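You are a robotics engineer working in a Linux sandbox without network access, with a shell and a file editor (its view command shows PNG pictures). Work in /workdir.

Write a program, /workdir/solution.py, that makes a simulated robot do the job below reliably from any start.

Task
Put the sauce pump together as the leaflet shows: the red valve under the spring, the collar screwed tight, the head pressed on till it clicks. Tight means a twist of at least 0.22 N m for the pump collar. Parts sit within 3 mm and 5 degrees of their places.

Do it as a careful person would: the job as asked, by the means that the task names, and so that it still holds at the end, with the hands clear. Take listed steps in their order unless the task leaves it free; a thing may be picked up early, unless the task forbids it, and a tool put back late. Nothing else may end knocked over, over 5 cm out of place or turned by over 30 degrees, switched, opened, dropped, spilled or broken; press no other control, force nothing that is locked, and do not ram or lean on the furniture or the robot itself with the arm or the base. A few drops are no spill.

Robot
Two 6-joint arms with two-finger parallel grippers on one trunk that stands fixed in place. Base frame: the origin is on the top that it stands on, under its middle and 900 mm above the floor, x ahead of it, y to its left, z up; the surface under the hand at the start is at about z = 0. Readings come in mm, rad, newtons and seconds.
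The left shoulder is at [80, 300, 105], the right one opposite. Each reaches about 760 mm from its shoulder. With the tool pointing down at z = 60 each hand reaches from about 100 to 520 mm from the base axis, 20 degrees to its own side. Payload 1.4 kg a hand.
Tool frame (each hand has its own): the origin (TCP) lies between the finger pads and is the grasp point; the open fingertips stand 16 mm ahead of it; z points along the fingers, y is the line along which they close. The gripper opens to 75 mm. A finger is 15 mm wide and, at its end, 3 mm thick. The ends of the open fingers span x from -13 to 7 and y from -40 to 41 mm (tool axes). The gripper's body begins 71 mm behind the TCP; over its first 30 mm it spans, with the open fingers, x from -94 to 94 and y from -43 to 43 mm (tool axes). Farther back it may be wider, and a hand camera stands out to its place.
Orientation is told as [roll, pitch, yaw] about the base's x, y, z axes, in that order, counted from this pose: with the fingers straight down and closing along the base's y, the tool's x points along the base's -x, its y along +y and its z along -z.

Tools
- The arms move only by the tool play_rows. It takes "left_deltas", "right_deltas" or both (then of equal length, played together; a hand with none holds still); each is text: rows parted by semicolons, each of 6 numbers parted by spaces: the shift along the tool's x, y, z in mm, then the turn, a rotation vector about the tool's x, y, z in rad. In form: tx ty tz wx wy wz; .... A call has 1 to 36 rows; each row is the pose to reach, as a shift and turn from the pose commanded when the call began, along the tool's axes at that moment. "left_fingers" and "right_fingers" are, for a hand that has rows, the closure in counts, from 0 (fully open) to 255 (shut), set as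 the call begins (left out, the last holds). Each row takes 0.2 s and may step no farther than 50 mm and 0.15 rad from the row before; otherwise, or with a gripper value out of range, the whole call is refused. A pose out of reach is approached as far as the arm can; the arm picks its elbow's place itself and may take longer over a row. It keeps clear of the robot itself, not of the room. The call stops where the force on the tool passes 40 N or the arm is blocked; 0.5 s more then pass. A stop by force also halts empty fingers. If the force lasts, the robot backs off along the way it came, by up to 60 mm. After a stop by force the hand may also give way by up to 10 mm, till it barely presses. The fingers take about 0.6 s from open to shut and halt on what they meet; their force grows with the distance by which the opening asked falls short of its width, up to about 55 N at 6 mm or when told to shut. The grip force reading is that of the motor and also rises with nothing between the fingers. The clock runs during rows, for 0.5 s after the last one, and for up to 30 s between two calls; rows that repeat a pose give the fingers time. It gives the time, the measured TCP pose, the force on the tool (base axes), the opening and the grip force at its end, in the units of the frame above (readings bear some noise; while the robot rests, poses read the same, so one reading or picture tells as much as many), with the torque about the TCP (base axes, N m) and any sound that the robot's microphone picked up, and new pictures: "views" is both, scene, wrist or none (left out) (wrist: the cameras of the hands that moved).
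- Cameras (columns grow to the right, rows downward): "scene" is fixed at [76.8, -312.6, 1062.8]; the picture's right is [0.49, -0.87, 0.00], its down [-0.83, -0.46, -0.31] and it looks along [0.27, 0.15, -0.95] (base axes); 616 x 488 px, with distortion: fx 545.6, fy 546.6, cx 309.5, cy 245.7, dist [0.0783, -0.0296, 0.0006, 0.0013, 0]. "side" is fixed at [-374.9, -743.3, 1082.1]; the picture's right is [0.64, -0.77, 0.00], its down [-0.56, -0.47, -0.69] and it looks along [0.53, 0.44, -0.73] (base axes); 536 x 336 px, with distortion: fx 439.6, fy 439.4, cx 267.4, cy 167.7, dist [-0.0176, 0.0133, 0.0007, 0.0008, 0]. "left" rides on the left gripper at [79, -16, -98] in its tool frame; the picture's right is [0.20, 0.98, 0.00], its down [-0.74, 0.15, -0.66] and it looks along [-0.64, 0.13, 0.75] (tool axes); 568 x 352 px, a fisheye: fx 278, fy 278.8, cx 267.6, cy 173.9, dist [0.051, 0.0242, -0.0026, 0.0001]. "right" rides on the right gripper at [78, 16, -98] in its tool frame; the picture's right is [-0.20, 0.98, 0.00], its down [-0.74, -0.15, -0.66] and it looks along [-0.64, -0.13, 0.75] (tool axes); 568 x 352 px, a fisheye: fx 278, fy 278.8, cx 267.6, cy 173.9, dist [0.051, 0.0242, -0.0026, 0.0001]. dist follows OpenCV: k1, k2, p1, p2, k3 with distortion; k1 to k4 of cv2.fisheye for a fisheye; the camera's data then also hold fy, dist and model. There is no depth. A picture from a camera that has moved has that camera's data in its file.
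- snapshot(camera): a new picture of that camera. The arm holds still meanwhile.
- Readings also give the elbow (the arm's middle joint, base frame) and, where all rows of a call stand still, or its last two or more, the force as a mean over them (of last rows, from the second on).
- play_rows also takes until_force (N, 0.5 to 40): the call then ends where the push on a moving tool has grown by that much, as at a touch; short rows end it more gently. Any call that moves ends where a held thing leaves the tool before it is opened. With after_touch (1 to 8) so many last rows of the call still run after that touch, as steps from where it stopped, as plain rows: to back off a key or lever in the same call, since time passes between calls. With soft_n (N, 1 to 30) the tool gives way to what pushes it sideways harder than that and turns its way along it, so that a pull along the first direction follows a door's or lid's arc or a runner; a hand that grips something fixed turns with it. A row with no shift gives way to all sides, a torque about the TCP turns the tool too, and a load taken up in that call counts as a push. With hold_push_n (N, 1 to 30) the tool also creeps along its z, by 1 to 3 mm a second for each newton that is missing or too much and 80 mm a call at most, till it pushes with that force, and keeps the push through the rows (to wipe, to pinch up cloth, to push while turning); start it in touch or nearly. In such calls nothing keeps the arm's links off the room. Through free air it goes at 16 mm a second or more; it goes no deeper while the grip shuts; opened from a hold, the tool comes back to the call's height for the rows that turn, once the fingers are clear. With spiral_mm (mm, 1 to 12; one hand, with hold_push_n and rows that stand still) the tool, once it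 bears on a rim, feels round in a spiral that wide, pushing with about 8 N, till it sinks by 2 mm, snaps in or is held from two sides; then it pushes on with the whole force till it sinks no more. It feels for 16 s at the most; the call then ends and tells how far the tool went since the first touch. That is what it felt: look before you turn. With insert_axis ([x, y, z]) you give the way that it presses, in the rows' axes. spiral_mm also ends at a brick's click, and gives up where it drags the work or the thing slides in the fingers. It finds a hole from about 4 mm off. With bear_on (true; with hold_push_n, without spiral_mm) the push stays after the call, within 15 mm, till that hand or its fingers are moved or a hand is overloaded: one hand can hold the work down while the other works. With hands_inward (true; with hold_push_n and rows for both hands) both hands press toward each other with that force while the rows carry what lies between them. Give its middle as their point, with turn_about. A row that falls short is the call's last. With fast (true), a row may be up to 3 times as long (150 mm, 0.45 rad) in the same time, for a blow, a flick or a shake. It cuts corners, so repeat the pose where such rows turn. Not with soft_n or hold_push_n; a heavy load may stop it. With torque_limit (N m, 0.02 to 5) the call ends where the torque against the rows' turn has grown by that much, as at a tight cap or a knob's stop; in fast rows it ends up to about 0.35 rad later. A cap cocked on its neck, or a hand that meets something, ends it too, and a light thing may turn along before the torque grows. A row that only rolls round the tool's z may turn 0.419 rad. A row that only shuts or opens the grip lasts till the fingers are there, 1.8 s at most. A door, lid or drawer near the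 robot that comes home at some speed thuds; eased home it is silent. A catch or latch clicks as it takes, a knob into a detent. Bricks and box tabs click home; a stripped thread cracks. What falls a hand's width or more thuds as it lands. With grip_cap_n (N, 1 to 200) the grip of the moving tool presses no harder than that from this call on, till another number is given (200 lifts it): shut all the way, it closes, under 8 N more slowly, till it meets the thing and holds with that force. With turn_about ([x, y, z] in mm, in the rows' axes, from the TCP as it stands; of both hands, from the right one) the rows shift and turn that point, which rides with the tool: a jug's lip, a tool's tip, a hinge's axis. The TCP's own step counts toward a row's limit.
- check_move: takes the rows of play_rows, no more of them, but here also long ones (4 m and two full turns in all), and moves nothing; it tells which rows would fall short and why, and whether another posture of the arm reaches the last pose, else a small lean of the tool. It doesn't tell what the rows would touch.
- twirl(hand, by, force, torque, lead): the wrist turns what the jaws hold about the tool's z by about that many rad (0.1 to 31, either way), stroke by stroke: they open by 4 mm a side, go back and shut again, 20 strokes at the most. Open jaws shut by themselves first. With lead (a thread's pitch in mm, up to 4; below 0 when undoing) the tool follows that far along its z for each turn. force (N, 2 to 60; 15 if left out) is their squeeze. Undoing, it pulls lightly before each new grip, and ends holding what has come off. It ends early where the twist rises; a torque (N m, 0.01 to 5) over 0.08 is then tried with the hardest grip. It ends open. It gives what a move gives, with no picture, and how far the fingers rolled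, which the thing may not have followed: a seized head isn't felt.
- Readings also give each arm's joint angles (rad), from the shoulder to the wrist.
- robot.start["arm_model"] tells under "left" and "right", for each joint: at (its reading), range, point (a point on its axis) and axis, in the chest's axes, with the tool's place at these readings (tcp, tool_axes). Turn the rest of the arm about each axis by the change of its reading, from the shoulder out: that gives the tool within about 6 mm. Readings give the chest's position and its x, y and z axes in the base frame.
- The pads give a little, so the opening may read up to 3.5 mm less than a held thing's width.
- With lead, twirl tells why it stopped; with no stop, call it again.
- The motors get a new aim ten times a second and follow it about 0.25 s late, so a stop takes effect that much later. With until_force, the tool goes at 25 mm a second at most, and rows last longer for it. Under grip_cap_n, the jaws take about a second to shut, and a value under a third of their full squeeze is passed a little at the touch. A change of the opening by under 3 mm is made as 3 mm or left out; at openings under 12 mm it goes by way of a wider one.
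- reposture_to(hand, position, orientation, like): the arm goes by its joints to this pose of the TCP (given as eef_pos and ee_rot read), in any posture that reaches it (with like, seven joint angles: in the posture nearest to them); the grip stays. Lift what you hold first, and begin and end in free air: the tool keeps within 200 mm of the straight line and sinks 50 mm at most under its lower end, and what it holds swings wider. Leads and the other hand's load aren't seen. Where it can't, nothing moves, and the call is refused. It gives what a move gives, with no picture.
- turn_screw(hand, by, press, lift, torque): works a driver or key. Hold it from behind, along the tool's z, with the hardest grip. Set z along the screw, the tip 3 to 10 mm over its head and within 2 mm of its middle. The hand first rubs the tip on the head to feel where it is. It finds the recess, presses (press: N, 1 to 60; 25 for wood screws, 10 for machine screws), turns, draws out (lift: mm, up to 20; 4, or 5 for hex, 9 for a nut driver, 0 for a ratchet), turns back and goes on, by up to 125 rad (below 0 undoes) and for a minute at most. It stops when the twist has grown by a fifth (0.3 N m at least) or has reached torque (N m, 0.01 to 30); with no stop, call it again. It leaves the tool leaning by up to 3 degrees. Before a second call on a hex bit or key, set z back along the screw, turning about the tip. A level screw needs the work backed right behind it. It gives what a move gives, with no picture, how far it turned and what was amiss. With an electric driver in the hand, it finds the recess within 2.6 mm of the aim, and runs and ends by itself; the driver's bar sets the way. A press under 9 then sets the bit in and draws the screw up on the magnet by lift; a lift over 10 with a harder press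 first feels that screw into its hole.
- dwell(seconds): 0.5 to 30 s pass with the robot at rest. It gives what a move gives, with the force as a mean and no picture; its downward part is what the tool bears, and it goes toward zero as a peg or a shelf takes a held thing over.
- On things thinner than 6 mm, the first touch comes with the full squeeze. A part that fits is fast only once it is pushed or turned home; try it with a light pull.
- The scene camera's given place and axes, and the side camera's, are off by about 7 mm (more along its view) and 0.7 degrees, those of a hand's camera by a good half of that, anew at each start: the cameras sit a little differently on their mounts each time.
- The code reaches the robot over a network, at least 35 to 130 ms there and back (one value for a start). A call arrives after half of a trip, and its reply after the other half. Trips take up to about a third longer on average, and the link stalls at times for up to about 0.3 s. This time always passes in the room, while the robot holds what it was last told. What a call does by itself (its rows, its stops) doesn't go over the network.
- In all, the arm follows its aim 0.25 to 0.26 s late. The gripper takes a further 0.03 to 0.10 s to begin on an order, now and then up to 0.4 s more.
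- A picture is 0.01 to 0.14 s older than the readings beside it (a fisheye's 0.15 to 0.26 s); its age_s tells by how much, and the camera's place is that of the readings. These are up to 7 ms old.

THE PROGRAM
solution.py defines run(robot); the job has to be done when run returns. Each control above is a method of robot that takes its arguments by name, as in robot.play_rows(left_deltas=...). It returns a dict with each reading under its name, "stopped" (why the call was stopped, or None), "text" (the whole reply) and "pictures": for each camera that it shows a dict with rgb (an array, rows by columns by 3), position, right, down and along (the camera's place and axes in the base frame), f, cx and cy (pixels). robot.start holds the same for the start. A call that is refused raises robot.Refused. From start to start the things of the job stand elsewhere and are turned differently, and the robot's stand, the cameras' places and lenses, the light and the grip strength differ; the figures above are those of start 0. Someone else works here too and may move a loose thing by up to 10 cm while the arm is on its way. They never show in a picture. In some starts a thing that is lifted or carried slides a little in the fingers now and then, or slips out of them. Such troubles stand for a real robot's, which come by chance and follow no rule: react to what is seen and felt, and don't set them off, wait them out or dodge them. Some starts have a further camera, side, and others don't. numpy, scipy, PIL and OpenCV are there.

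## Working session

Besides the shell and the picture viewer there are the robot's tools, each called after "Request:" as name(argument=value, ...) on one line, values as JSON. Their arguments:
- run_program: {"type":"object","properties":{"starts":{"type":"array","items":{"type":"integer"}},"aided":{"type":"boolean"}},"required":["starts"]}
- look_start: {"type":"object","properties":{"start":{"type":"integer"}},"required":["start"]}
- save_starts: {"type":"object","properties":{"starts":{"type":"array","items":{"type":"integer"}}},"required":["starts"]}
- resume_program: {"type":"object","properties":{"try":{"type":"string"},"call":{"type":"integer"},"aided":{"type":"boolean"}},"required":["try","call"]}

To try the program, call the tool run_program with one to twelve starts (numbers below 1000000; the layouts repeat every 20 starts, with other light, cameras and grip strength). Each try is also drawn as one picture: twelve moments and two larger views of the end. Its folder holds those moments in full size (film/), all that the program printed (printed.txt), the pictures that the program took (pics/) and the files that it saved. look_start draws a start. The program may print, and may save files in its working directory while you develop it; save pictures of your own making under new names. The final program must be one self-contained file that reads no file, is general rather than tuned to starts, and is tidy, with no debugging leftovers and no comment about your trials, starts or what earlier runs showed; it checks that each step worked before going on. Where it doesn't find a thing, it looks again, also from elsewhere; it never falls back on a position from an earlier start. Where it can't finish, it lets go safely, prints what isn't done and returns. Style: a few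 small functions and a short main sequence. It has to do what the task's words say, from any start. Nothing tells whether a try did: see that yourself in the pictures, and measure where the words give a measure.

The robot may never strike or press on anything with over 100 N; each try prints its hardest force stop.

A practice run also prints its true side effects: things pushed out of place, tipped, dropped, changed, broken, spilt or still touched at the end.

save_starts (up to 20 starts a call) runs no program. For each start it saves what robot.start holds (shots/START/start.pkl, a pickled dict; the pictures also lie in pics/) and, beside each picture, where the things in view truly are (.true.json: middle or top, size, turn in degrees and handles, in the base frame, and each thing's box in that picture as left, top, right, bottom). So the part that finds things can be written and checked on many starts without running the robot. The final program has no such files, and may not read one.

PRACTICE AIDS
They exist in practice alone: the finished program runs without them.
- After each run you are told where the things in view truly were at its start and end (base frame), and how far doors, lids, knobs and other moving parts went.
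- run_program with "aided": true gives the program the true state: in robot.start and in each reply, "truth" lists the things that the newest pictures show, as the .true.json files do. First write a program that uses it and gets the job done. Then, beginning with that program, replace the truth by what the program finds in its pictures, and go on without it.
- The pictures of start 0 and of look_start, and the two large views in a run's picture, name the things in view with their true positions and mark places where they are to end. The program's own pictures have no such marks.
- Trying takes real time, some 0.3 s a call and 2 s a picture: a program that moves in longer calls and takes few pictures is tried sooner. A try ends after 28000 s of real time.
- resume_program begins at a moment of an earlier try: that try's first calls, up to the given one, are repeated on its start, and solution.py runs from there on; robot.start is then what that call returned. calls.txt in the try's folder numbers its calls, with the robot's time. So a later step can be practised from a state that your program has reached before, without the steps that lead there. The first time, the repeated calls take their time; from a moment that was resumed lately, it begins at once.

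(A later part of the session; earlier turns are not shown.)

View /workdir/v/a.jpg

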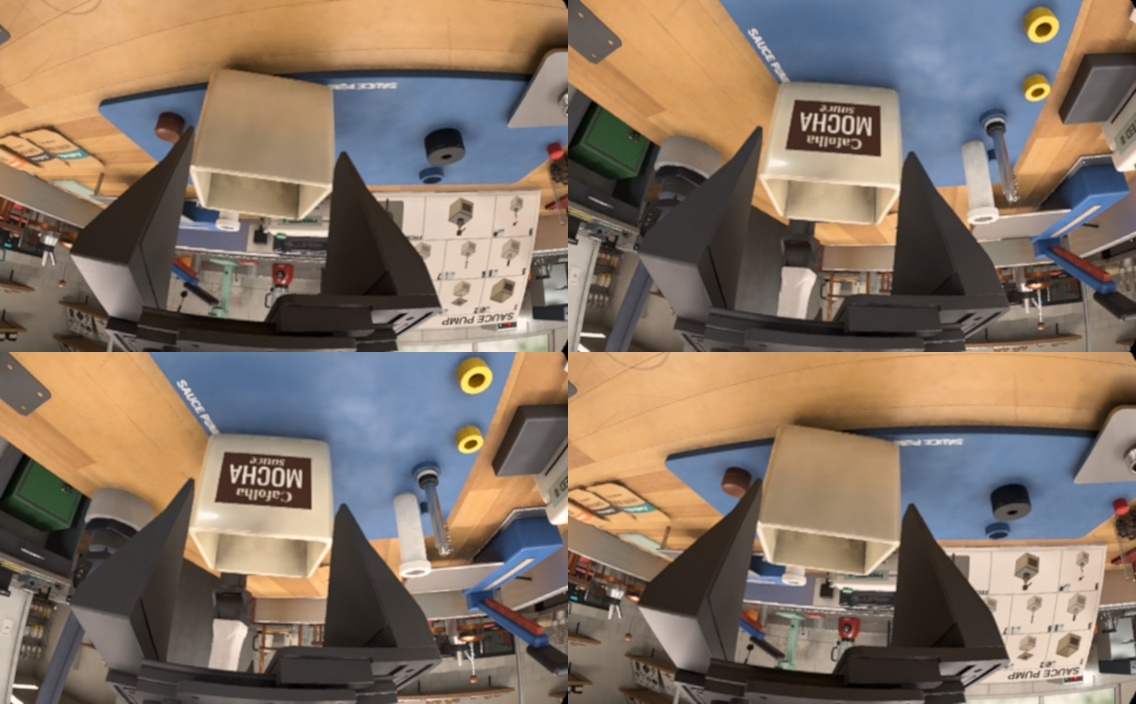

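```bash
cd /workdir && wc -l src/*.py && cat src/a_core.py
```

```text
  422 src/a_core.py
  231 src/b_shapes.py
  240 src/c_see.py
  117 src/d_calib.py
  152 src/e_plan.py
  135 src/f_job.py
  266 src/g_work.py
 1563 total
"""Puts the sauce pump together: lid, barrel, valve, spring, plunger, collar, two rings and the head.

Lengths are in mm and angles in rad. A pose is a 4x4 matrix in the base frame; most helpers also take stacks of them.
"""
import itertools
from dataclasses import dataclass, field, replace
from functools import cached_property

import cv2
import numpy as np
from numpy.linalg import inv, norm
from scipy.spatial import ConvexHull
from scipy.spatial.transform import Rotation

X, Y, Z = np.eye(3)
DEG = np.pi / 180


class Trouble(Exception):
    """A step did not work out."""


# ---------------------------------------------------------------- geometry

def shift(vector):
    vector = np.asarray(vector, float)
    pose = np.tile(np.eye(4), vector.shape[:-1] + (1, 1))
    pose[..., :3, 3] = vector
    return pose


def turn(axis, angle):
    vector = np.asarray(angle, float)[..., None] * axis
    pose = shift(0 * vector)
    pose[..., :3, :3] = Rotation.from_rotvec(vector.reshape(-1, 3)).as_matrix().reshape(vector.shape + (3,))
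    return pose


def from_row(row):
    """The pose for a shift and a rotation vector."""
    return shift(row[..., :3]) @ turn(row[..., 3:], 1.0)


def to_row(pose):
    return np.concatenate([pose[..., :3, 3], Rotation.from_matrix(pose[..., :3, :3]).as_rotvec()], -1)


def place(pose):
    return pose[..., :3, 3]


def yaw(pose):
    return np.arctan2(pose[..., 1, 0], pose[..., 0, 0])


def tilt(pose):
    return np.arccos(np.clip(pose[..., 2, 2], -1, 1))


def apply(pose, points):
    return points @ np.swapaxes(pose[..., :3, :3], -1, -2) + pose[..., None, :3, 3]


def unit(vector):
    return vector / np.maximum(norm(vector, axis=-1, keepdims=True), 1e-9)


def wrap(angle, period=2 * np.pi):
    return (angle + period / 2) % period - period / 2


def grid(*values):
    return [mesh.ravel() for mesh in np.meshgrid(*values, indexing="ij")]


def robust_step(residuals, x, rounds=8):
    """Improves x, whose prior is the unit normal, by one linearisation; residuals well over 0.5 count as outliers."""
    here = residuals(x)
    slopes = np.transpose([(residuals(x + 1e-3 * axis) - here) / 1e-3 for axis in np.eye(len(x))])
    step = 0 * x
    for _ in range(rounds):
        weighted = slopes.T * (1 / (1 + ((here + slopes @ step) / 0.5) ** 2))
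        step = -np.linalg.solve(weighted @ slopes + np.eye(len(x)), weighted @ here + x)
    return x + step


def tool_pose(position, heading, lean, roll=0.0):
    """The fingers point down, swung by lean towards the compass direction heading."""
    return shift(position) @ turn(Z, heading) @ turn(Y, np.pi - lean) @ turn(Z, roll)


# ---------------------------------------------------------------- kinematics

SIDES = {"left": 1, "right": -1}
LOWEST = np.array([-2.58, -1.535, 0.035, -1.535, 0.035, -2.059])
HIGHEST = np.array([2.58, 2.059, 3.054, 1.535, 3.106, 2.059])
BACKLASH = np.array([0.04, 0.03, 0, 0.1, 0.18, 0.18]) * DEG  # how far a joint trails its reading
STICTION = np.array([0.08, 0.2, 0.12, 0.56, 0.53, 0.55]) * DEG  # how far the reading trails the command
COMPLIANCE = np.array([0.2, 0.18, 0.14, 2.1, 2.1, 2.1]) * DEG / 1000  # how far a joint yields to each N mm
UPPER_ARM, FOREARM, WRIST, HAND = np.array([[0, 0, 264], [-60, 0, 245], [0, 0, 73.7], [44, 0, 166.5]])


def links(side, joints):
    """Frames of shoulder, elbow, forearm's end, wrist and tool; side is 1 for the left arm and -1 for the right."""
    q = np.moveaxis(joints, -1, 0)
    shoulder = shift([60, 300 * side, 105]) @ turn(Z, -side * q[0]) @ shift(20 * X) @ turn(Y, q[1])
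    elbow = shoulder @ shift(UPPER_ARM) @ turn(Y, q[2])
    forearm = elbow @ shift(FOREARM) @ turn(Y, q[3])
    wrist = forearm @ shift(WRIST) @ turn(X, side * (np.pi / 2 - q[4]))
    return shoulder, elbow, forearm, wrist, wrist @ turn(Z, -side * q[5]) @ shift(HAND)


def solve_joints(side, tool):
    """Inverse kinematics; NaN where the arm is too short."""
    wrist = place(tool @ shift(-HAND)) - [60, 300 * side, 105]
    heading = np.arctan2(wrist[..., 1], wrist[..., 0])
    axes = turn(Z, -heading) @ tool
    pitch = np.arctan2(axes[..., 0, 2], axes[..., 2, 2]) % (2 * np.pi)
    out = norm(wrist[..., :2], axis=-1) - 20 - WRIST[2] * np.sin(pitch)
    up = wrist[..., 2] - WRIST[2] * np.cos(pitch)
    a, b, crank = norm(UPPER_ARM), norm(FOREARM), np.arctan2(FOREARM[0], FOREARM[2])
    cosine = (out ** 2 + up ** 2 - a * a - b * b) / (2 * a * b)
    bend = np.arccos(np.where(abs(cosine) <= 1, cosine, np.nan))
    shoulder = np.arctan2(out, up) - np.arctan2(b * np.sin(bend), a + b * cosine)
    return np.stack([-side * heading, shoulder, bend - crank, pitch - shoulder - bend + crank,
                     np.pi / 2 + side * np.arcsin(np.clip(axes[..., 1, 2], -1, 1)),
                     -side * np.arctan2(axes[..., 1, 0], axes[..., 1, 1])], -1)


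# ---------------------------------------------------------------- cameras

def camera_pose(picture):
    pose = shift(picture["position"])
    pose[:3, :3] = Rotation.from_matrix(np.transpose([picture[key] for key in ("right", "down", "along")])).as_matrix()
    return pose


@dataclass(eq=False)
class View:
    """A picture with its camera's pose and with the joints, tool poses and openings of both arms at that moment."""
    camera: str
    picture: dict
    pose: np.ndarray
    joints: dict
    hands: dict
    balance: np.ndarray  # the gains that take the camera's colour cast away
    maps: dict = field(default_factory=dict)

    @cached_property
    def linear(self):
        return (self.picture["rgb"].astype(np.float32) / 255) ** 1.5

    def project(self, points, pose=None):
        pose = self.pose if pose is None else pose
        x, y, z = np.moveaxis((points - place(pose)) @ pose[:3, :3], -1, 0)
        lens = self.picture
        if lens["model"] == "fisheye":
            radius = np.hypot(x, y) + 1e-9
            angle = np.minimum(np.arctan2(radius, z), 1.6)
            scale = angle * np.polyval([*lens["dist"][3::-1], 1], angle ** 2) / radius
            u, v = x * scale, y * scale
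        else:
            k1, k2, p1, p2, k3 = lens["dist"]
            x, y = x / np.maximum(z, 1), y / np.maximum(z, 1)
            square = np.minimum(x * x + y * y, 1.5)
            scale = np.polyval([k3, k2, k1, 1], square)
            u = x * scale + 2 * p1 * x * y + p2 * (square + 2 * x * x)
            v = y * scale + 2 * p2 * x * y + p1 * (square + 2 * y * y)
        return np.stack([lens["f"] * u + lens["cx"], lens["fy"] * v + lens["cy"]], -1)

    def moved(self, move):
        """The same picture, with its camera and that camera's hand taken to lie elsewhere."""
        hands = {name: (move @ tool if name == self.camera else tool, opening) for name, (tool, opening) in self.hands.items()}
        return replace(self, pose=move @ self.pose, hands=hands)

    def rays(self, pixels):
        """Unit directions in the camera's frame."""
        lens = self.picture
        matrix = np.array([[lens["f"], 0, lens["cx"]], [0, lens["fy"], lens["cy"]], [0, 0, 1]])
        undistort = cv2.fisheye.undistortPoints if lens["model"] == "fisheye" else cv2.undistortPoints
        flat = undistort(np.array(pixels, float).reshape(-1, 1, 2), matrix, np.array(lens["dist"], float))[:, 0]
        return unit(np.c_[flat, np.ones(len(flat))])


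def sample(image, pixels):
    """Interpolated values; NaN outside the picture."""
    flat = np.ascontiguousarray(pixels, np.float32).reshape(-1, 2)
    rows = np.resize(flat, (len(flat) // 512 + 1, 512, 2))
    values = cv2.remap(image, rows, None, cv2.INTER_LINEAR, borderValue=[np.nan] * 4)
    return values.reshape(-1, *image.shape[2:])[:len(flat)].reshape(pixels.shape[:-1] + image.shape[2:])


def pixels_across(view, points, outwards, along, pose=None):
    """Pixels of edge points, and the edge's unit normals in the picture on the side that outwards points to."""
    pixels, out, ahead = (view.project(points + 0.2 * step, pose) for step in (0, outwards, along))
    normals = unit(ahead - pixels)[..., ::-1] * [1, -1]
    return pixels, normals * np.where(((out - pixels) * normals).sum(-1, keepdims=True) < 0, -1, 1)


def strongest_step(strength, offsets, spread):
    """For each row of edge strengths: the offset of the best peak near zero, and that peak's height."""
    strength = np.nan_to_num(strength)
    before, here, after = strength[:, :-2], strength[:, 1:-1], strength[:, 2:]
    peaks = np.where((here >= before) & (here > after) & (before != 0) & (after != 0), np.maximum(here, 0), 0)
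    best = np.arange(len(peaks)), (np.sqrt(peaks) * np.exp(-0.5 * (offsets[1:-1] / spread) ** 2)).argmax(1)
    bulge = np.minimum(before[best] - 2 * here[best] + after[best], -1e-9)
    fraction = np.clip(0.5 * (before[best] - after[best]) / bulge, -0.5, 0.5)
    return offsets[1:-1][best[1]] + fraction * (offsets[1] - offsets[0]), peaks[best]


# ---------------------------------------------------------------- arms

class ArmModel:
    """How an arm and its camera truly lie at given readings.

    The error holds 6 joint offsets, 6 numbers for the camera's mount, the shoulder's sag and a shift of the base."""

    def __init__(self, side, mount, error):
        self.side, self.mount, self.error = side, mount @ from_row(error[6:12]), error
        home = solve_joints(side, tool_pose([400, 297 * side, 130], 0, 0))
        wrong, right = place(links(side, np.array([home + self.offsets(home), home]))[-1])
        self.base = shift(error[13:] + right - wrong)

    def offsets(self, joints):
        return self.error[:6] + (self.error[12] + 0.002) * (np.sin(joints[..., 1:2]) - 0.3) * np.eye(6)[1]

    def links(self, joints):
        return [self.base @ link for link in links(self.side, joints + self.offsets(joints))]

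    def tool(self, joints):
        return self.links(joints)[-1]

    def solve(self, tool):
        joints = solve_joints(self.side, inv(self.base) @ tool)
        return joints - self.offsets(joints - self.error[:6])


def room(joints):
    """How far these joints are from the nearest limit."""
    return np.nan_to_num(np.minimum(joints - LOWEST, HIGHEST - joints).min(-1), nan=-9)


class Arm:
    """One arm: its readings, and moves to true poses."""

    def __init__(self, rig, name, side):
        self.rig, self.name, self.side = rig, name, side
        self.read_joints = solve_joints(side, self.read_pose())
        self.slack, self.lead, self.asked = np.zeros((3, 6))
        self.drawn_mount = inv(self.read_pose()) @ camera_pose(rig.robot.start["pictures"][name])
        self.model = ArmModel(side, self.drawn_mount, np.zeros(16))
        self.load = self.hold = None  # the part in the fingers, and its pose in the tool's frame

    def reading(self, key):
        return np.array(self.rig.reply[f"{self.name}_{key}"])

    def read_pose(self):
        roll, pitch, heading = self.reading("ee_rot")
        return shift(self.reading("eef_pos")) @ turn(Z, heading) @ turn(Y, pitch) @ turn(X, roll) @ turn(Y, np.pi)

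    def update(self):
        moved = solve_joints(self.side, self.read_pose()) - self.read_joints
        self.slack = np.clip(self.slack + moved, -BACKLASH, BACKLASH)
        self.lead = np.clip(self.lead + self.asked, -STICTION, STICTION) * (not self.rig.reply["stopped"])
        self.read_joints, self.asked = self.read_joints + moved, np.zeros(6)
        if self.load:
            self.load.pose = self.pose() @ self.hold

    def joints(self):
        return self.read_joints - self.slack

    def pose(self):
        return self.model.tool(self.joints())

    def opening(self):
        return float(self.reading("opening"))

    def rows(self, path, gain):
        """Text rows that lead through these joints, allowing for backlash and stiction."""
        most, extra = BACKLASH + STICTION, self.slack + self.lead
        commands = [self.joints() + extra]
        for step, joints in zip(np.diff([self.joints(), *path], axis=0), path):
            extra = np.clip(extra + gain * step, -most, most)
            commands.append(joints + extra)
        self.asked, tools = commands[-1] - commands[0], links(self.side, np.array(commands))[-1]
        return ";".join(" ".join(f"{value:.4f}" for value in row) for row in to_row(inv(tools[0]) @ tools[1:]))

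    def play(self, path, opening=None, gain=6, **options):
        options[self.name + "_deltas"] = self.rows(np.asarray(path), gain)
        if opening is not None:
            options[self.name + "_fingers"] = int(round(255 * (1 - opening / 75)))
        reply = self.rig.call("play_rows", **options)
        if self.load and self.opening() < 4:
            lost, self.load = self.load, None
            raise Trouble(f"the {lost.name} slipped out of the fingers")
        return reply

    def between(self, start, end, step=35.0):
        """Evenly spaced joints after start, up to end, close enough to be rows."""
        tools = links(self.side, np.linspace(start, end, 9))[-1]
        moves = to_row(inv(tools[:-1]) @ tools[1:])
        count = 8 * max(norm(moves[:, :3], axis=1).max() / step, norm(moves[:, 3:], axis=1).max() / 0.1)
        return np.linspace(start, end, int(count) + 2)[1:]

    def swing(self, *waypoints, **options):
        """Goes through these joints."""
        corners = [self.joints(), *waypoints]
        path = np.vstack([self.between(a, b) for a, b in zip(corners, corners[1:])] + 2 * [corners[-1]])
        for begin in range(0, len(path), 36):
            reply = self.play(path[begin:begin + 36], **options)
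            if reply["stopped"]:
                raise Trouble(f"the {self.name} arm was stopped on its way: {reply['stopped']}")

    def line(self, goal, step=15.0):
        """Joints along the straight way to a tool pose."""
        start = self.pose()
        move = to_row(inv(start) @ goal)
        count = min(34, int(max(norm(move[:3]) / step, norm(move[3:]) / 0.08)) + 1)
        path = self.model.solve(start @ from_row(np.linspace(0, 1, count + 1)[1:, None] * move))
        if np.isnan(path).any():
            raise Trouble(f"a place is out of the {self.name} arm's reach")
        return path

    def slide(self, goal, step=15.0, **options):
        path = self.line(goal, step)
        return self.play([*path, path[-1], path[-1]], **options)

    def at(self, point):
        return place(self.pose() @ shift(point))

    def slopes(self, point):
        """How a point of the tool's frame moves with each joint."""
        points = place(self.model.tool(self.joints() + 1e-4 * np.eye(7, 6, -1)) @ shift(point))
        return (points[1:] - points[0]) / 1e-4

    def nudge(self, point, moves, gain=6):
        """Takes a point of the tool's frame through these small shifts by shoulder and elbow; the wrist would stick."""
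        steps = np.asarray(moves) @ inv(self.slopes(point)[:3])
        self.play(self.joints() + np.pad(steps, ((0, 0), (0, 3))), gain=gain, soft_n=30)

    def settle(self, goal, point, within=0.6, step=15.0):
        """Goes straight to a tool pose, and corrects until this point of the tool's frame is in its place."""
        target, move = place(goal @ shift(point)), to_row(inv(self.pose()) @ goal)
        if norm(target - self.at(point)) > 6 or norm(move[3:]) > 1.5 * DEG:
            self.slide(goal, step)
        for _ in range(8):
            miss = target - self.at(point)
            if norm(miss * [1, 1, 0.5]) < within:
                break
            self.nudge(point, [miss] * 2, 2)

    def wiggle(self, point, radius, sink=1.5):
        """Feels about for an opening, in a widening spiral and back to its middle."""
        share = np.linspace(0, 1, 31)[1:]
        radii, angles = radius * np.minimum(1.2 * share, 6 - 6 * share), 10 * np.pi * share
        self.nudge(point, np.c_[radii * np.cos(angles), radii * np.sin(angles), -sink * share])

    def push(self):
        return self.reading("ft_force")[2]

    def lower(self, goal, point, force, stride=1.5):
        """Goes straight down to a tool pose, pushing with about that force at the most, and then eases off.

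        The soft joints are wound up just as an upright force bends them. Returns how far the point stays above its goal."""
        def line(height):
            return self.model.solve(shift(height * Z) @ goal)

        def send(height, lag, **options):
            aim = line(height - min(lag, 2)) + max(lag - 2, 0) * bend / give
            self.play([self.joints() + aim - sent] * 2, **options)
            return aim, self.at(point)[2] - floor

        floor, sent, lag = place(goal @ shift(point))[2], self.joints(), 0.0
        height = self.at(point)[2] - floor
        for call in range(90):
            rises = self.slopes(point)[:, 2]
            bend, give = -COMPLIANCE * rises, COMPLIANCE @ rises ** 2
            load = min(max(self.push() - 3, 0), max(lag - 1.5, 0) / give * 2)
            if height + 0.3 * load < 0.5 or lag > 2.5 and (self.push() > force or lag > 3 + 1.3 * force * give):
                break
            lag += stride if lag > 2.5 and force > 10 else 1.5 if lag > 2.5 else min(stride, max(height, 1.2))
            sent, now = send(height, lag, gain=0 if call else 6, **({"soft_n": 30} if force <= 15 else {}))
            lag, height = max(lag + now - height, 0), now
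        for _ in range(4):
            if lag < 3:
                break
            sent, now = send(height, 1.5, gain=0)
            lag, height = 1.5 + now - height, now
        return height

    def grip(self, opening, **options):
        return self.play([self.joints()] * 4, opening, **options)


class Rig:
    """The robot with its newest readings."""

    def __init__(self, robot):
        self.robot, self.reply = robot, robot.start
        self.arms = {name: Arm(self, name, side) for name, side in SIDES.items()}
        self.scene_error, self.balance = np.zeros(6), {camera: np.ones(3) for camera in ("scene", *SIDES)}

    def call(self, control, **options):
        try:
            self.reply = getattr(self.robot, control)(**options)
        except self.robot.Refused as refusal:
            raise Trouble(f"{control} was refused: {refusal}") from refusal
        for arm in self.arms.values():
            arm.update()
        return self.reply

    def look(self, camera):
        picture = self.robot.snapshot(camera=camera)["pictures"][camera]
        if camera in self.arms:
            pose = self.arms[camera].pose() @ self.arms[camera].model.mount
        else:
            pose = camera_pose(picture) @ from_row(self.scene_error)
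        return View(camera, picture, pose, {name: arm.joints() for name, arm in self.arms.items()},
                    {name: (arm.pose(), arm.opening()) for name, arm in self.arms.items()}, self.balance[camera])

    def other(self, arm):
        return self.arms["right" if arm.name == "left" else "left"]
```

```bash
cd /workdir && cat src/b_shapes.py
```

```text
# ---------------------------------------------------------------- shapes

class Solid:
    """The convex hull of some corners, with points spread along its edges."""

    def __init__(self, corners, colour=None):
        self.corners, self.colour = np.array(corners, float), colour
        self.centre = self.corners.mean(0)
        self.radius = norm(self.corners - self.centre, axis=1).max()
        hull = ConvexHull(self.corners)
        self.planes, normals, samples = np.unique(hull.equations.round(5), axis=0), hull.equations[:, :3], []
        for face, k in zip(*np.nonzero(hull.neighbors > np.arange(len(normals))[:, None])):
            other = hull.neighbors[face, k]
            if normals[face] @ normals[other] < 0.9999:
                a, b = self.corners[np.delete(hull.simplices[face], k)]
                count = int(norm(b - a) / max(3, self.radius / 12)) + 1
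                samples += [(a + (i + 0.5) / count * (b - a), (b - a) / count, normals[face], normals[other])
                            for i in range(count)]
        self.points, self.along, *self.faces = np.moveaxis(np.array(samples), 1, 0)

    @cached_property
    def skin(self):
        """Points spread over the surface."""
        spacing, triangles = np.clip(self.radius / 9, 4, 14), self.corners[ConvexHull(self.corners).simplices]
        shares = np.array([(a, b, 24 - a - b) for a in range(25) for b in range(25 - a)]) / 24
        points = np.vstack([self.corners, *(shares @ triangles)])
        return points[np.unique(np.round(points / spacing), axis=0, return_index=True)[1]]

    def moved(self, pose):
        return Solid(apply(pose, self.corners), self.colour)

    def distance(self, points):
        """From outside a lower bound; negative inside."""
        distance = norm(points - self.centre, axis=-1) - self.radius
        near = distance < 30
        distance[near] = (points[near] @ self.planes[:, :3].T + self.planes[:, 3]).max(-1)
        return distance

    def hides(self, eye, points, depth=1.0):
        """Whether the line from the eye to each point, drawn out by depth, passes through the solid."""
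        lines, middle = points - eye, self.centre - eye
        hidden = (lines @ middle) ** 2 > (lines ** 2).sum(-1) * (middle @ middle - self.radius ** 2)
        if hidden.any():
            slope = lines[hidden] @ self.planes[:, :3].T + 1e-12
            meet = -(eye @ self.planes[:, :3].T + self.planes[:, 3] + 0.05) / slope
            enter, leave = np.where(slope < 0, meet, 0).max(-1), np.where(slope > 0, meet, depth).min(-1)
            hidden[hidden] = np.maximum(enter, 0) < np.minimum(leave, depth)
        return hidden


def slab(width, depth, corner, low, high, colour=None):
    """An upright block with rounded corners."""
    angles = (np.arange(32) + 0.5) * np.pi / 16
    round_ = np.c_[np.cos(angles), np.sin(angles)]
    rim = np.sign(round_) * [width / 2 - corner, depth / 2 - corner] + 1.002 * corner * round_
    return Solid([(*point, z) for point in rim for z in (low, high)], colour)


def disc(width, low, high, colour=None):
    return slab(width, width, width / 2, low, high, colour)


def lathe(colour, *profile):
    """A round solid from pairs of width and height."""
    return Solid(np.vstack([disc(width, z, z + 1).corners[::2] for width, z in profile]), colour)


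def hole(width, height):
    return disc(width, height - 0.05, height + 0.05, "hole")


def box(x, y, z, colour=None):
    return Solid(list(itertools.product(x, y, z)), colour)


@dataclass(eq=False)
class Thing:
    name: str
    solids: list
    pose: np.ndarray = None
    berth: float = 1.0  # how wide a berth it is given, compared with other things

    def outline(self, eye):
        """Where each coloured solid ends as seen from the eye: its colour and, in the thing's frame, the points,
        the outward directions and the steps along the edge."""
        eye = place(inv(self.pose) @ shift(eye))
        for solid in (solid for solid in self.solids if solid.colour):
            facing = [((eye - solid.points) * normals).sum(1) > 0 for normals in solid.faces]
            rim = np.nonzero(facing[0] != facing[1])[0]
            for other in (other for other in self.solids if other is not solid):
                rim = rim[~other.hides(eye, solid.points[rim], 9 if other.colour == solid.colour else 1)]
            yield solid.colour, solid.points[rim], sum(solid.faces)[rim], solid.along[rim]

    def hides(self, eye, points):
        eye, points = place(inv(self.pose) @ shift(eye)), apply(inv(self.pose), points)
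        return np.any([solid.hides(eye, points) for solid in self.solids], axis=0)

    def distance(self, points):
        local = apply(inv(self.pose), points)
        return np.min([solid.distance(local) for solid in self.solids], axis=0)

    def at(self, pose):
        return replace(self, pose=pose)


def clearance(movers, obstacles, enough=12.0):
    """The narrowest gap, counted in berths, for each pose in the movers' stacks of poses."""
    gaps = np.full(len(movers[0].pose), enough)
    pieces = [(mover.pose, solid) for mover in movers for solid in mover.solids]
    centres = np.array([place(poses @ shift(solid.centre)) for poses, solid in pieces])
    for obstacle in obstacles:
        for (poses, solid), distance in zip(pieces, obstacle.distance(centres)):
            near = (distance - solid.radius < gaps * obstacle.berth) & (gaps > 0)
            if near.any():
                gap = obstacle.distance(apply(poses[near], solid.skin)).min(-1) / obstacle.berth
                gaps[near] = np.minimum(gaps[near], gap)
    return gaps


FINGER = np.array([(5.94, 0, 14.53), (5.94, 2.6, 14.53), (-6.11, 0, 14.53), (-6.11, 2.6, 14.53), (-18.63, 0, 0.53),
                   (-18.63, 4, 0.53), (6.57, 6.93, -12.85), (7.23, 16.75, -38), (7.3, 0, -57), (7.3, 16.75, -57),
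                   (-66, 0, -57), (-66, 9, -57)])
FINGERS = [Solid(FINGER), Solid(FINGER * [1, -1, 1])]
PALM = box((-76, 26), (-46, 46), (-82, -57))
BODY = [disc(62, -135, -80).moved(shift(-44 * X)),
        box((-20, 70), (-22, 22), (-112, -88)), box((58, 98), (-36, 36), (-122, -80)),
        box((-80, -8), (-42, 42), (-200, -130))]


def hand(tool, opening):
    fingers = [Thing("finger", [finger], tool @ shift(sign * opening / 2 * Y)) for finger, sign in zip(FINGERS, (1, -1))]
    return fingers + [Thing("palm", [PALM], tool), Thing("body", BODY, tool)]


def hands(view):
    """What of the grippers can get in a picture's way."""
    pieces = [(name, piece) for name in SIDES for piece in hand(*view.hands[name])]
    return [piece for name, piece in pieces if (name, piece.name) != (view.camera, "body")]


def limbs(arm, joints, opening):
    """The arm from the elbow on, as things."""
    _, elbow, forearm, _, tool = arm.model.links(joints)
    return hand(tool, opening) + [Thing("forearm", FOREARM_SOLIDS, elbow), Thing("wrist", WRIST_SOLIDS, forearm)]


FOREARM_SOLIDS = [box((-95, -25), (-35, 35), (-30, 245))]
WRIST_SOLIDS = [box((-38, 38), (-42, 42), (-35, 100))]
UPPER_ARM_SOLIDS = [box((-42, 42), (-48, 48), (-40, 305))]

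BOARD_TOP, BOARD_COLOUR = 12.0, np.array([100, 130, 161])
BOARD = [slab(260, 620, 14, 0, BOARD_TOP, "blue")]
PLUNGER_SOCKET = np.array([75, -125, BOARD_TOP])


def fixtures(board):
    """What stands fast: the top, the board with its sockets, the robot's feet, and room for what is behind the board."""
    leaflet = Solid([(x, y, z) for x, z in ((168, 0), (320, 270), (420, 270), (420, 0)) for y in (-15, 470)])
    printer = Solid([(x, y, z) for x, z in ((165, 0), (165, 35), (205, 110), (400, 110), (400, 0)) for y in (-175, -15)])
    behind = [leaflet, printer, box((150, 400), (-620, -250), (0, 190)), box((-60, 160), (-560, -330), (0, 75)),
              box((10, 135), (322, 550), (0, 105)), box((110, 400), (440, 800), (0, 330))]
    sockets = [disc(width, 0, height).moved(shift([x, y, BOARD_TOP]))
               for x, y, width, height in ((75, -125, 30, 8), (75, 125, 38, 16), (75, -200, 10, 14))]
    feet = [disc(width, 0, height).moved(shift([x, y, 0]))
            for x, y, width, height in ((0, 0, 110, 600), (60, 300, 110, 150), (60, -300, 110, 150))]
    return [Thing("top", [box((-300, 900), (-900, 900), (-50, 0))], np.eye(4), 0.3), replace(board, berth=0.3),
            Thing("behind", behind, board.pose), Thing("sockets", sockets, board.pose), Thing("feet", feet, np.eye(4))]


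@dataclass
class Gate:
    """Where a rim of a part has to pass a rim of one that is in place: both heights in the parts' own frames, how
    far the part has to go to be surely past it, the push that this may take, and how exactly they have to be in line."""
    target: str
    own: float
    other: float
    depth: float
    force: float
    within: float


@dataclass(eq=False)
class Part(Thing):
    """A part of the pump; its frame lies in the middle of its underside. Heights on the pump count from the
    crock's underside, and the crock's label and the head's spout point along x."""
    grips: tuple = ()  # where it can be held: height and width, best first
    turns: int = 24  # in how many positions about its axis it is the same
    gates: tuple = ()  # the narrow places that it has to pass
    mouth: float = 0.0  # its height when just clear of the pump
    free: float = 0.0  # the height from which it can be let go
    seat: float = 0.0  # its height when home
    force: float = 8.0  # the hardest push that it is given
    reversible: bool = False
    peg: bool = False  # it goes into a hole that the fingers cannot follow it into

    @property
    def middle(self):
        return self.solids[0].centre * Z


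def pump_parts():
    """The parts in the leaflet's order."""
    spout = disc(7.3, 15, 60, "brown").moved(shift(16 * Z) @ turn(Y, 90 * DEG))
    nozzle = disc(7, 0, 10, "brown").moved(shift([59, 0, 16]) @ turn(Y, 150 * DEG))
    ring = dict(solids=[disc(24, 0, 12, "yellow"), hole(13, 0), hole(13, 12)], grips=((11, 24), (13, 24), (6, 24)),
                gates=(Gate("plunger", 0, 95, 6, 7, 1), Gate("plunger", 0, 85, 10, 7, 0.5)),
                mouth=197, free=178, reversible=True)
    parts = [
        Part("crock", [slab(110, 110, 8, 1, 99, "cream"), slab(111.5, 111.5, 8, 0, 100, "pale"),
                       slab(100, 100, 6, 100, 100.1, "hole")], turns=1),
        Part("lid", [slab(114, 114, 10, 11, 13, "white"), slab(113, 113, 10, 6, 11), slab(98, 98, 8, 0, 6),
                     disc(35.5, 13, 26, "steel"), hole(28, 26.5)],
             grips=((23, 36), (25, 36)), turns=4, gates=(Gate("crock", 0, 100, 6, 7, 0.7),), mouth=100, free=94, seat=94),
        Part("barrel", [lathe("white", (24, 0), (28, 2), (28, 86)), disc(35, 86, 96, "white"), hole(22.4, 96)],
             grips=((95, 35), (68, 28), (50, 28), (32, 28)), gates=(Gate("lid", 0, 26, 14, 13, 0.7),),
             mouth=120, free=103, seat=34, force=24, peg=True),
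        Part("valve", [lathe("red", (17, 0), (20.5, 1.7), (20.5, 14.3), (17, 16))], grips=((17, 21), (15, 21), (8, 21)),
             gates=(Gate("barrel", 0, 96, 7, 16, 0.7),), mouth=130, free=126, seat=40, force=24, reversible=True, peg=True),
        Part("spring", [disc(20, 0, 46, "coil")], grips=((36, 20), (25, 20)),
             gates=(Gate("barrel", 0, 96, 10, 18, 0.7),), mouth=130, free=120, seat=56, force=26, reversible=True, peg=True),
        Part("plunger", [disc(20.5, 0, 7, "black"), disc(22, 7, 11.7, "white"), disc(20.5, 11.7, 17.5, "black"),
                         disc(12, 17.5, 85, "steel"), lathe("steel", (7.7, 85), (7.7, 93), (5, 95))],
             grips=((58, 12), (72, 12)), gates=(Gate("barrel", 0, 96, 6, 12, 0.7),), mouth=130, free=104, seat=102, force=33, peg=True),
        Part("collar", [disc(46, 0, 26, "black"), hole(12.8, 26), hole(36, 0)], grips=((17, 46), (21, 46), (13, 46)),
             gates=(Gate("plunger", 22, 95, 6, 7, 1), Gate("plunger", 22, 85, 10, 7, 0.5), Gate("barrel", 0, 96, 8, 7, 0.7)),
             mouth=197, free=121, seat=108),
        Part("first ring", **ring, seat=134),
        Part("second ring", **ring, seat=146),
        Part("head", [lathe("brown", (33.5, 0), (33.5, 22), (29, 25)), spout, nozzle], grips=((14, 34), (18, 34)),
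             turns=1, gates=(Gate("plunger", 0, 95, 6, 8, 0.5),), mouth=197, free=187, seat=187, force=28)]
    return {part.name: part for part in parts}
```

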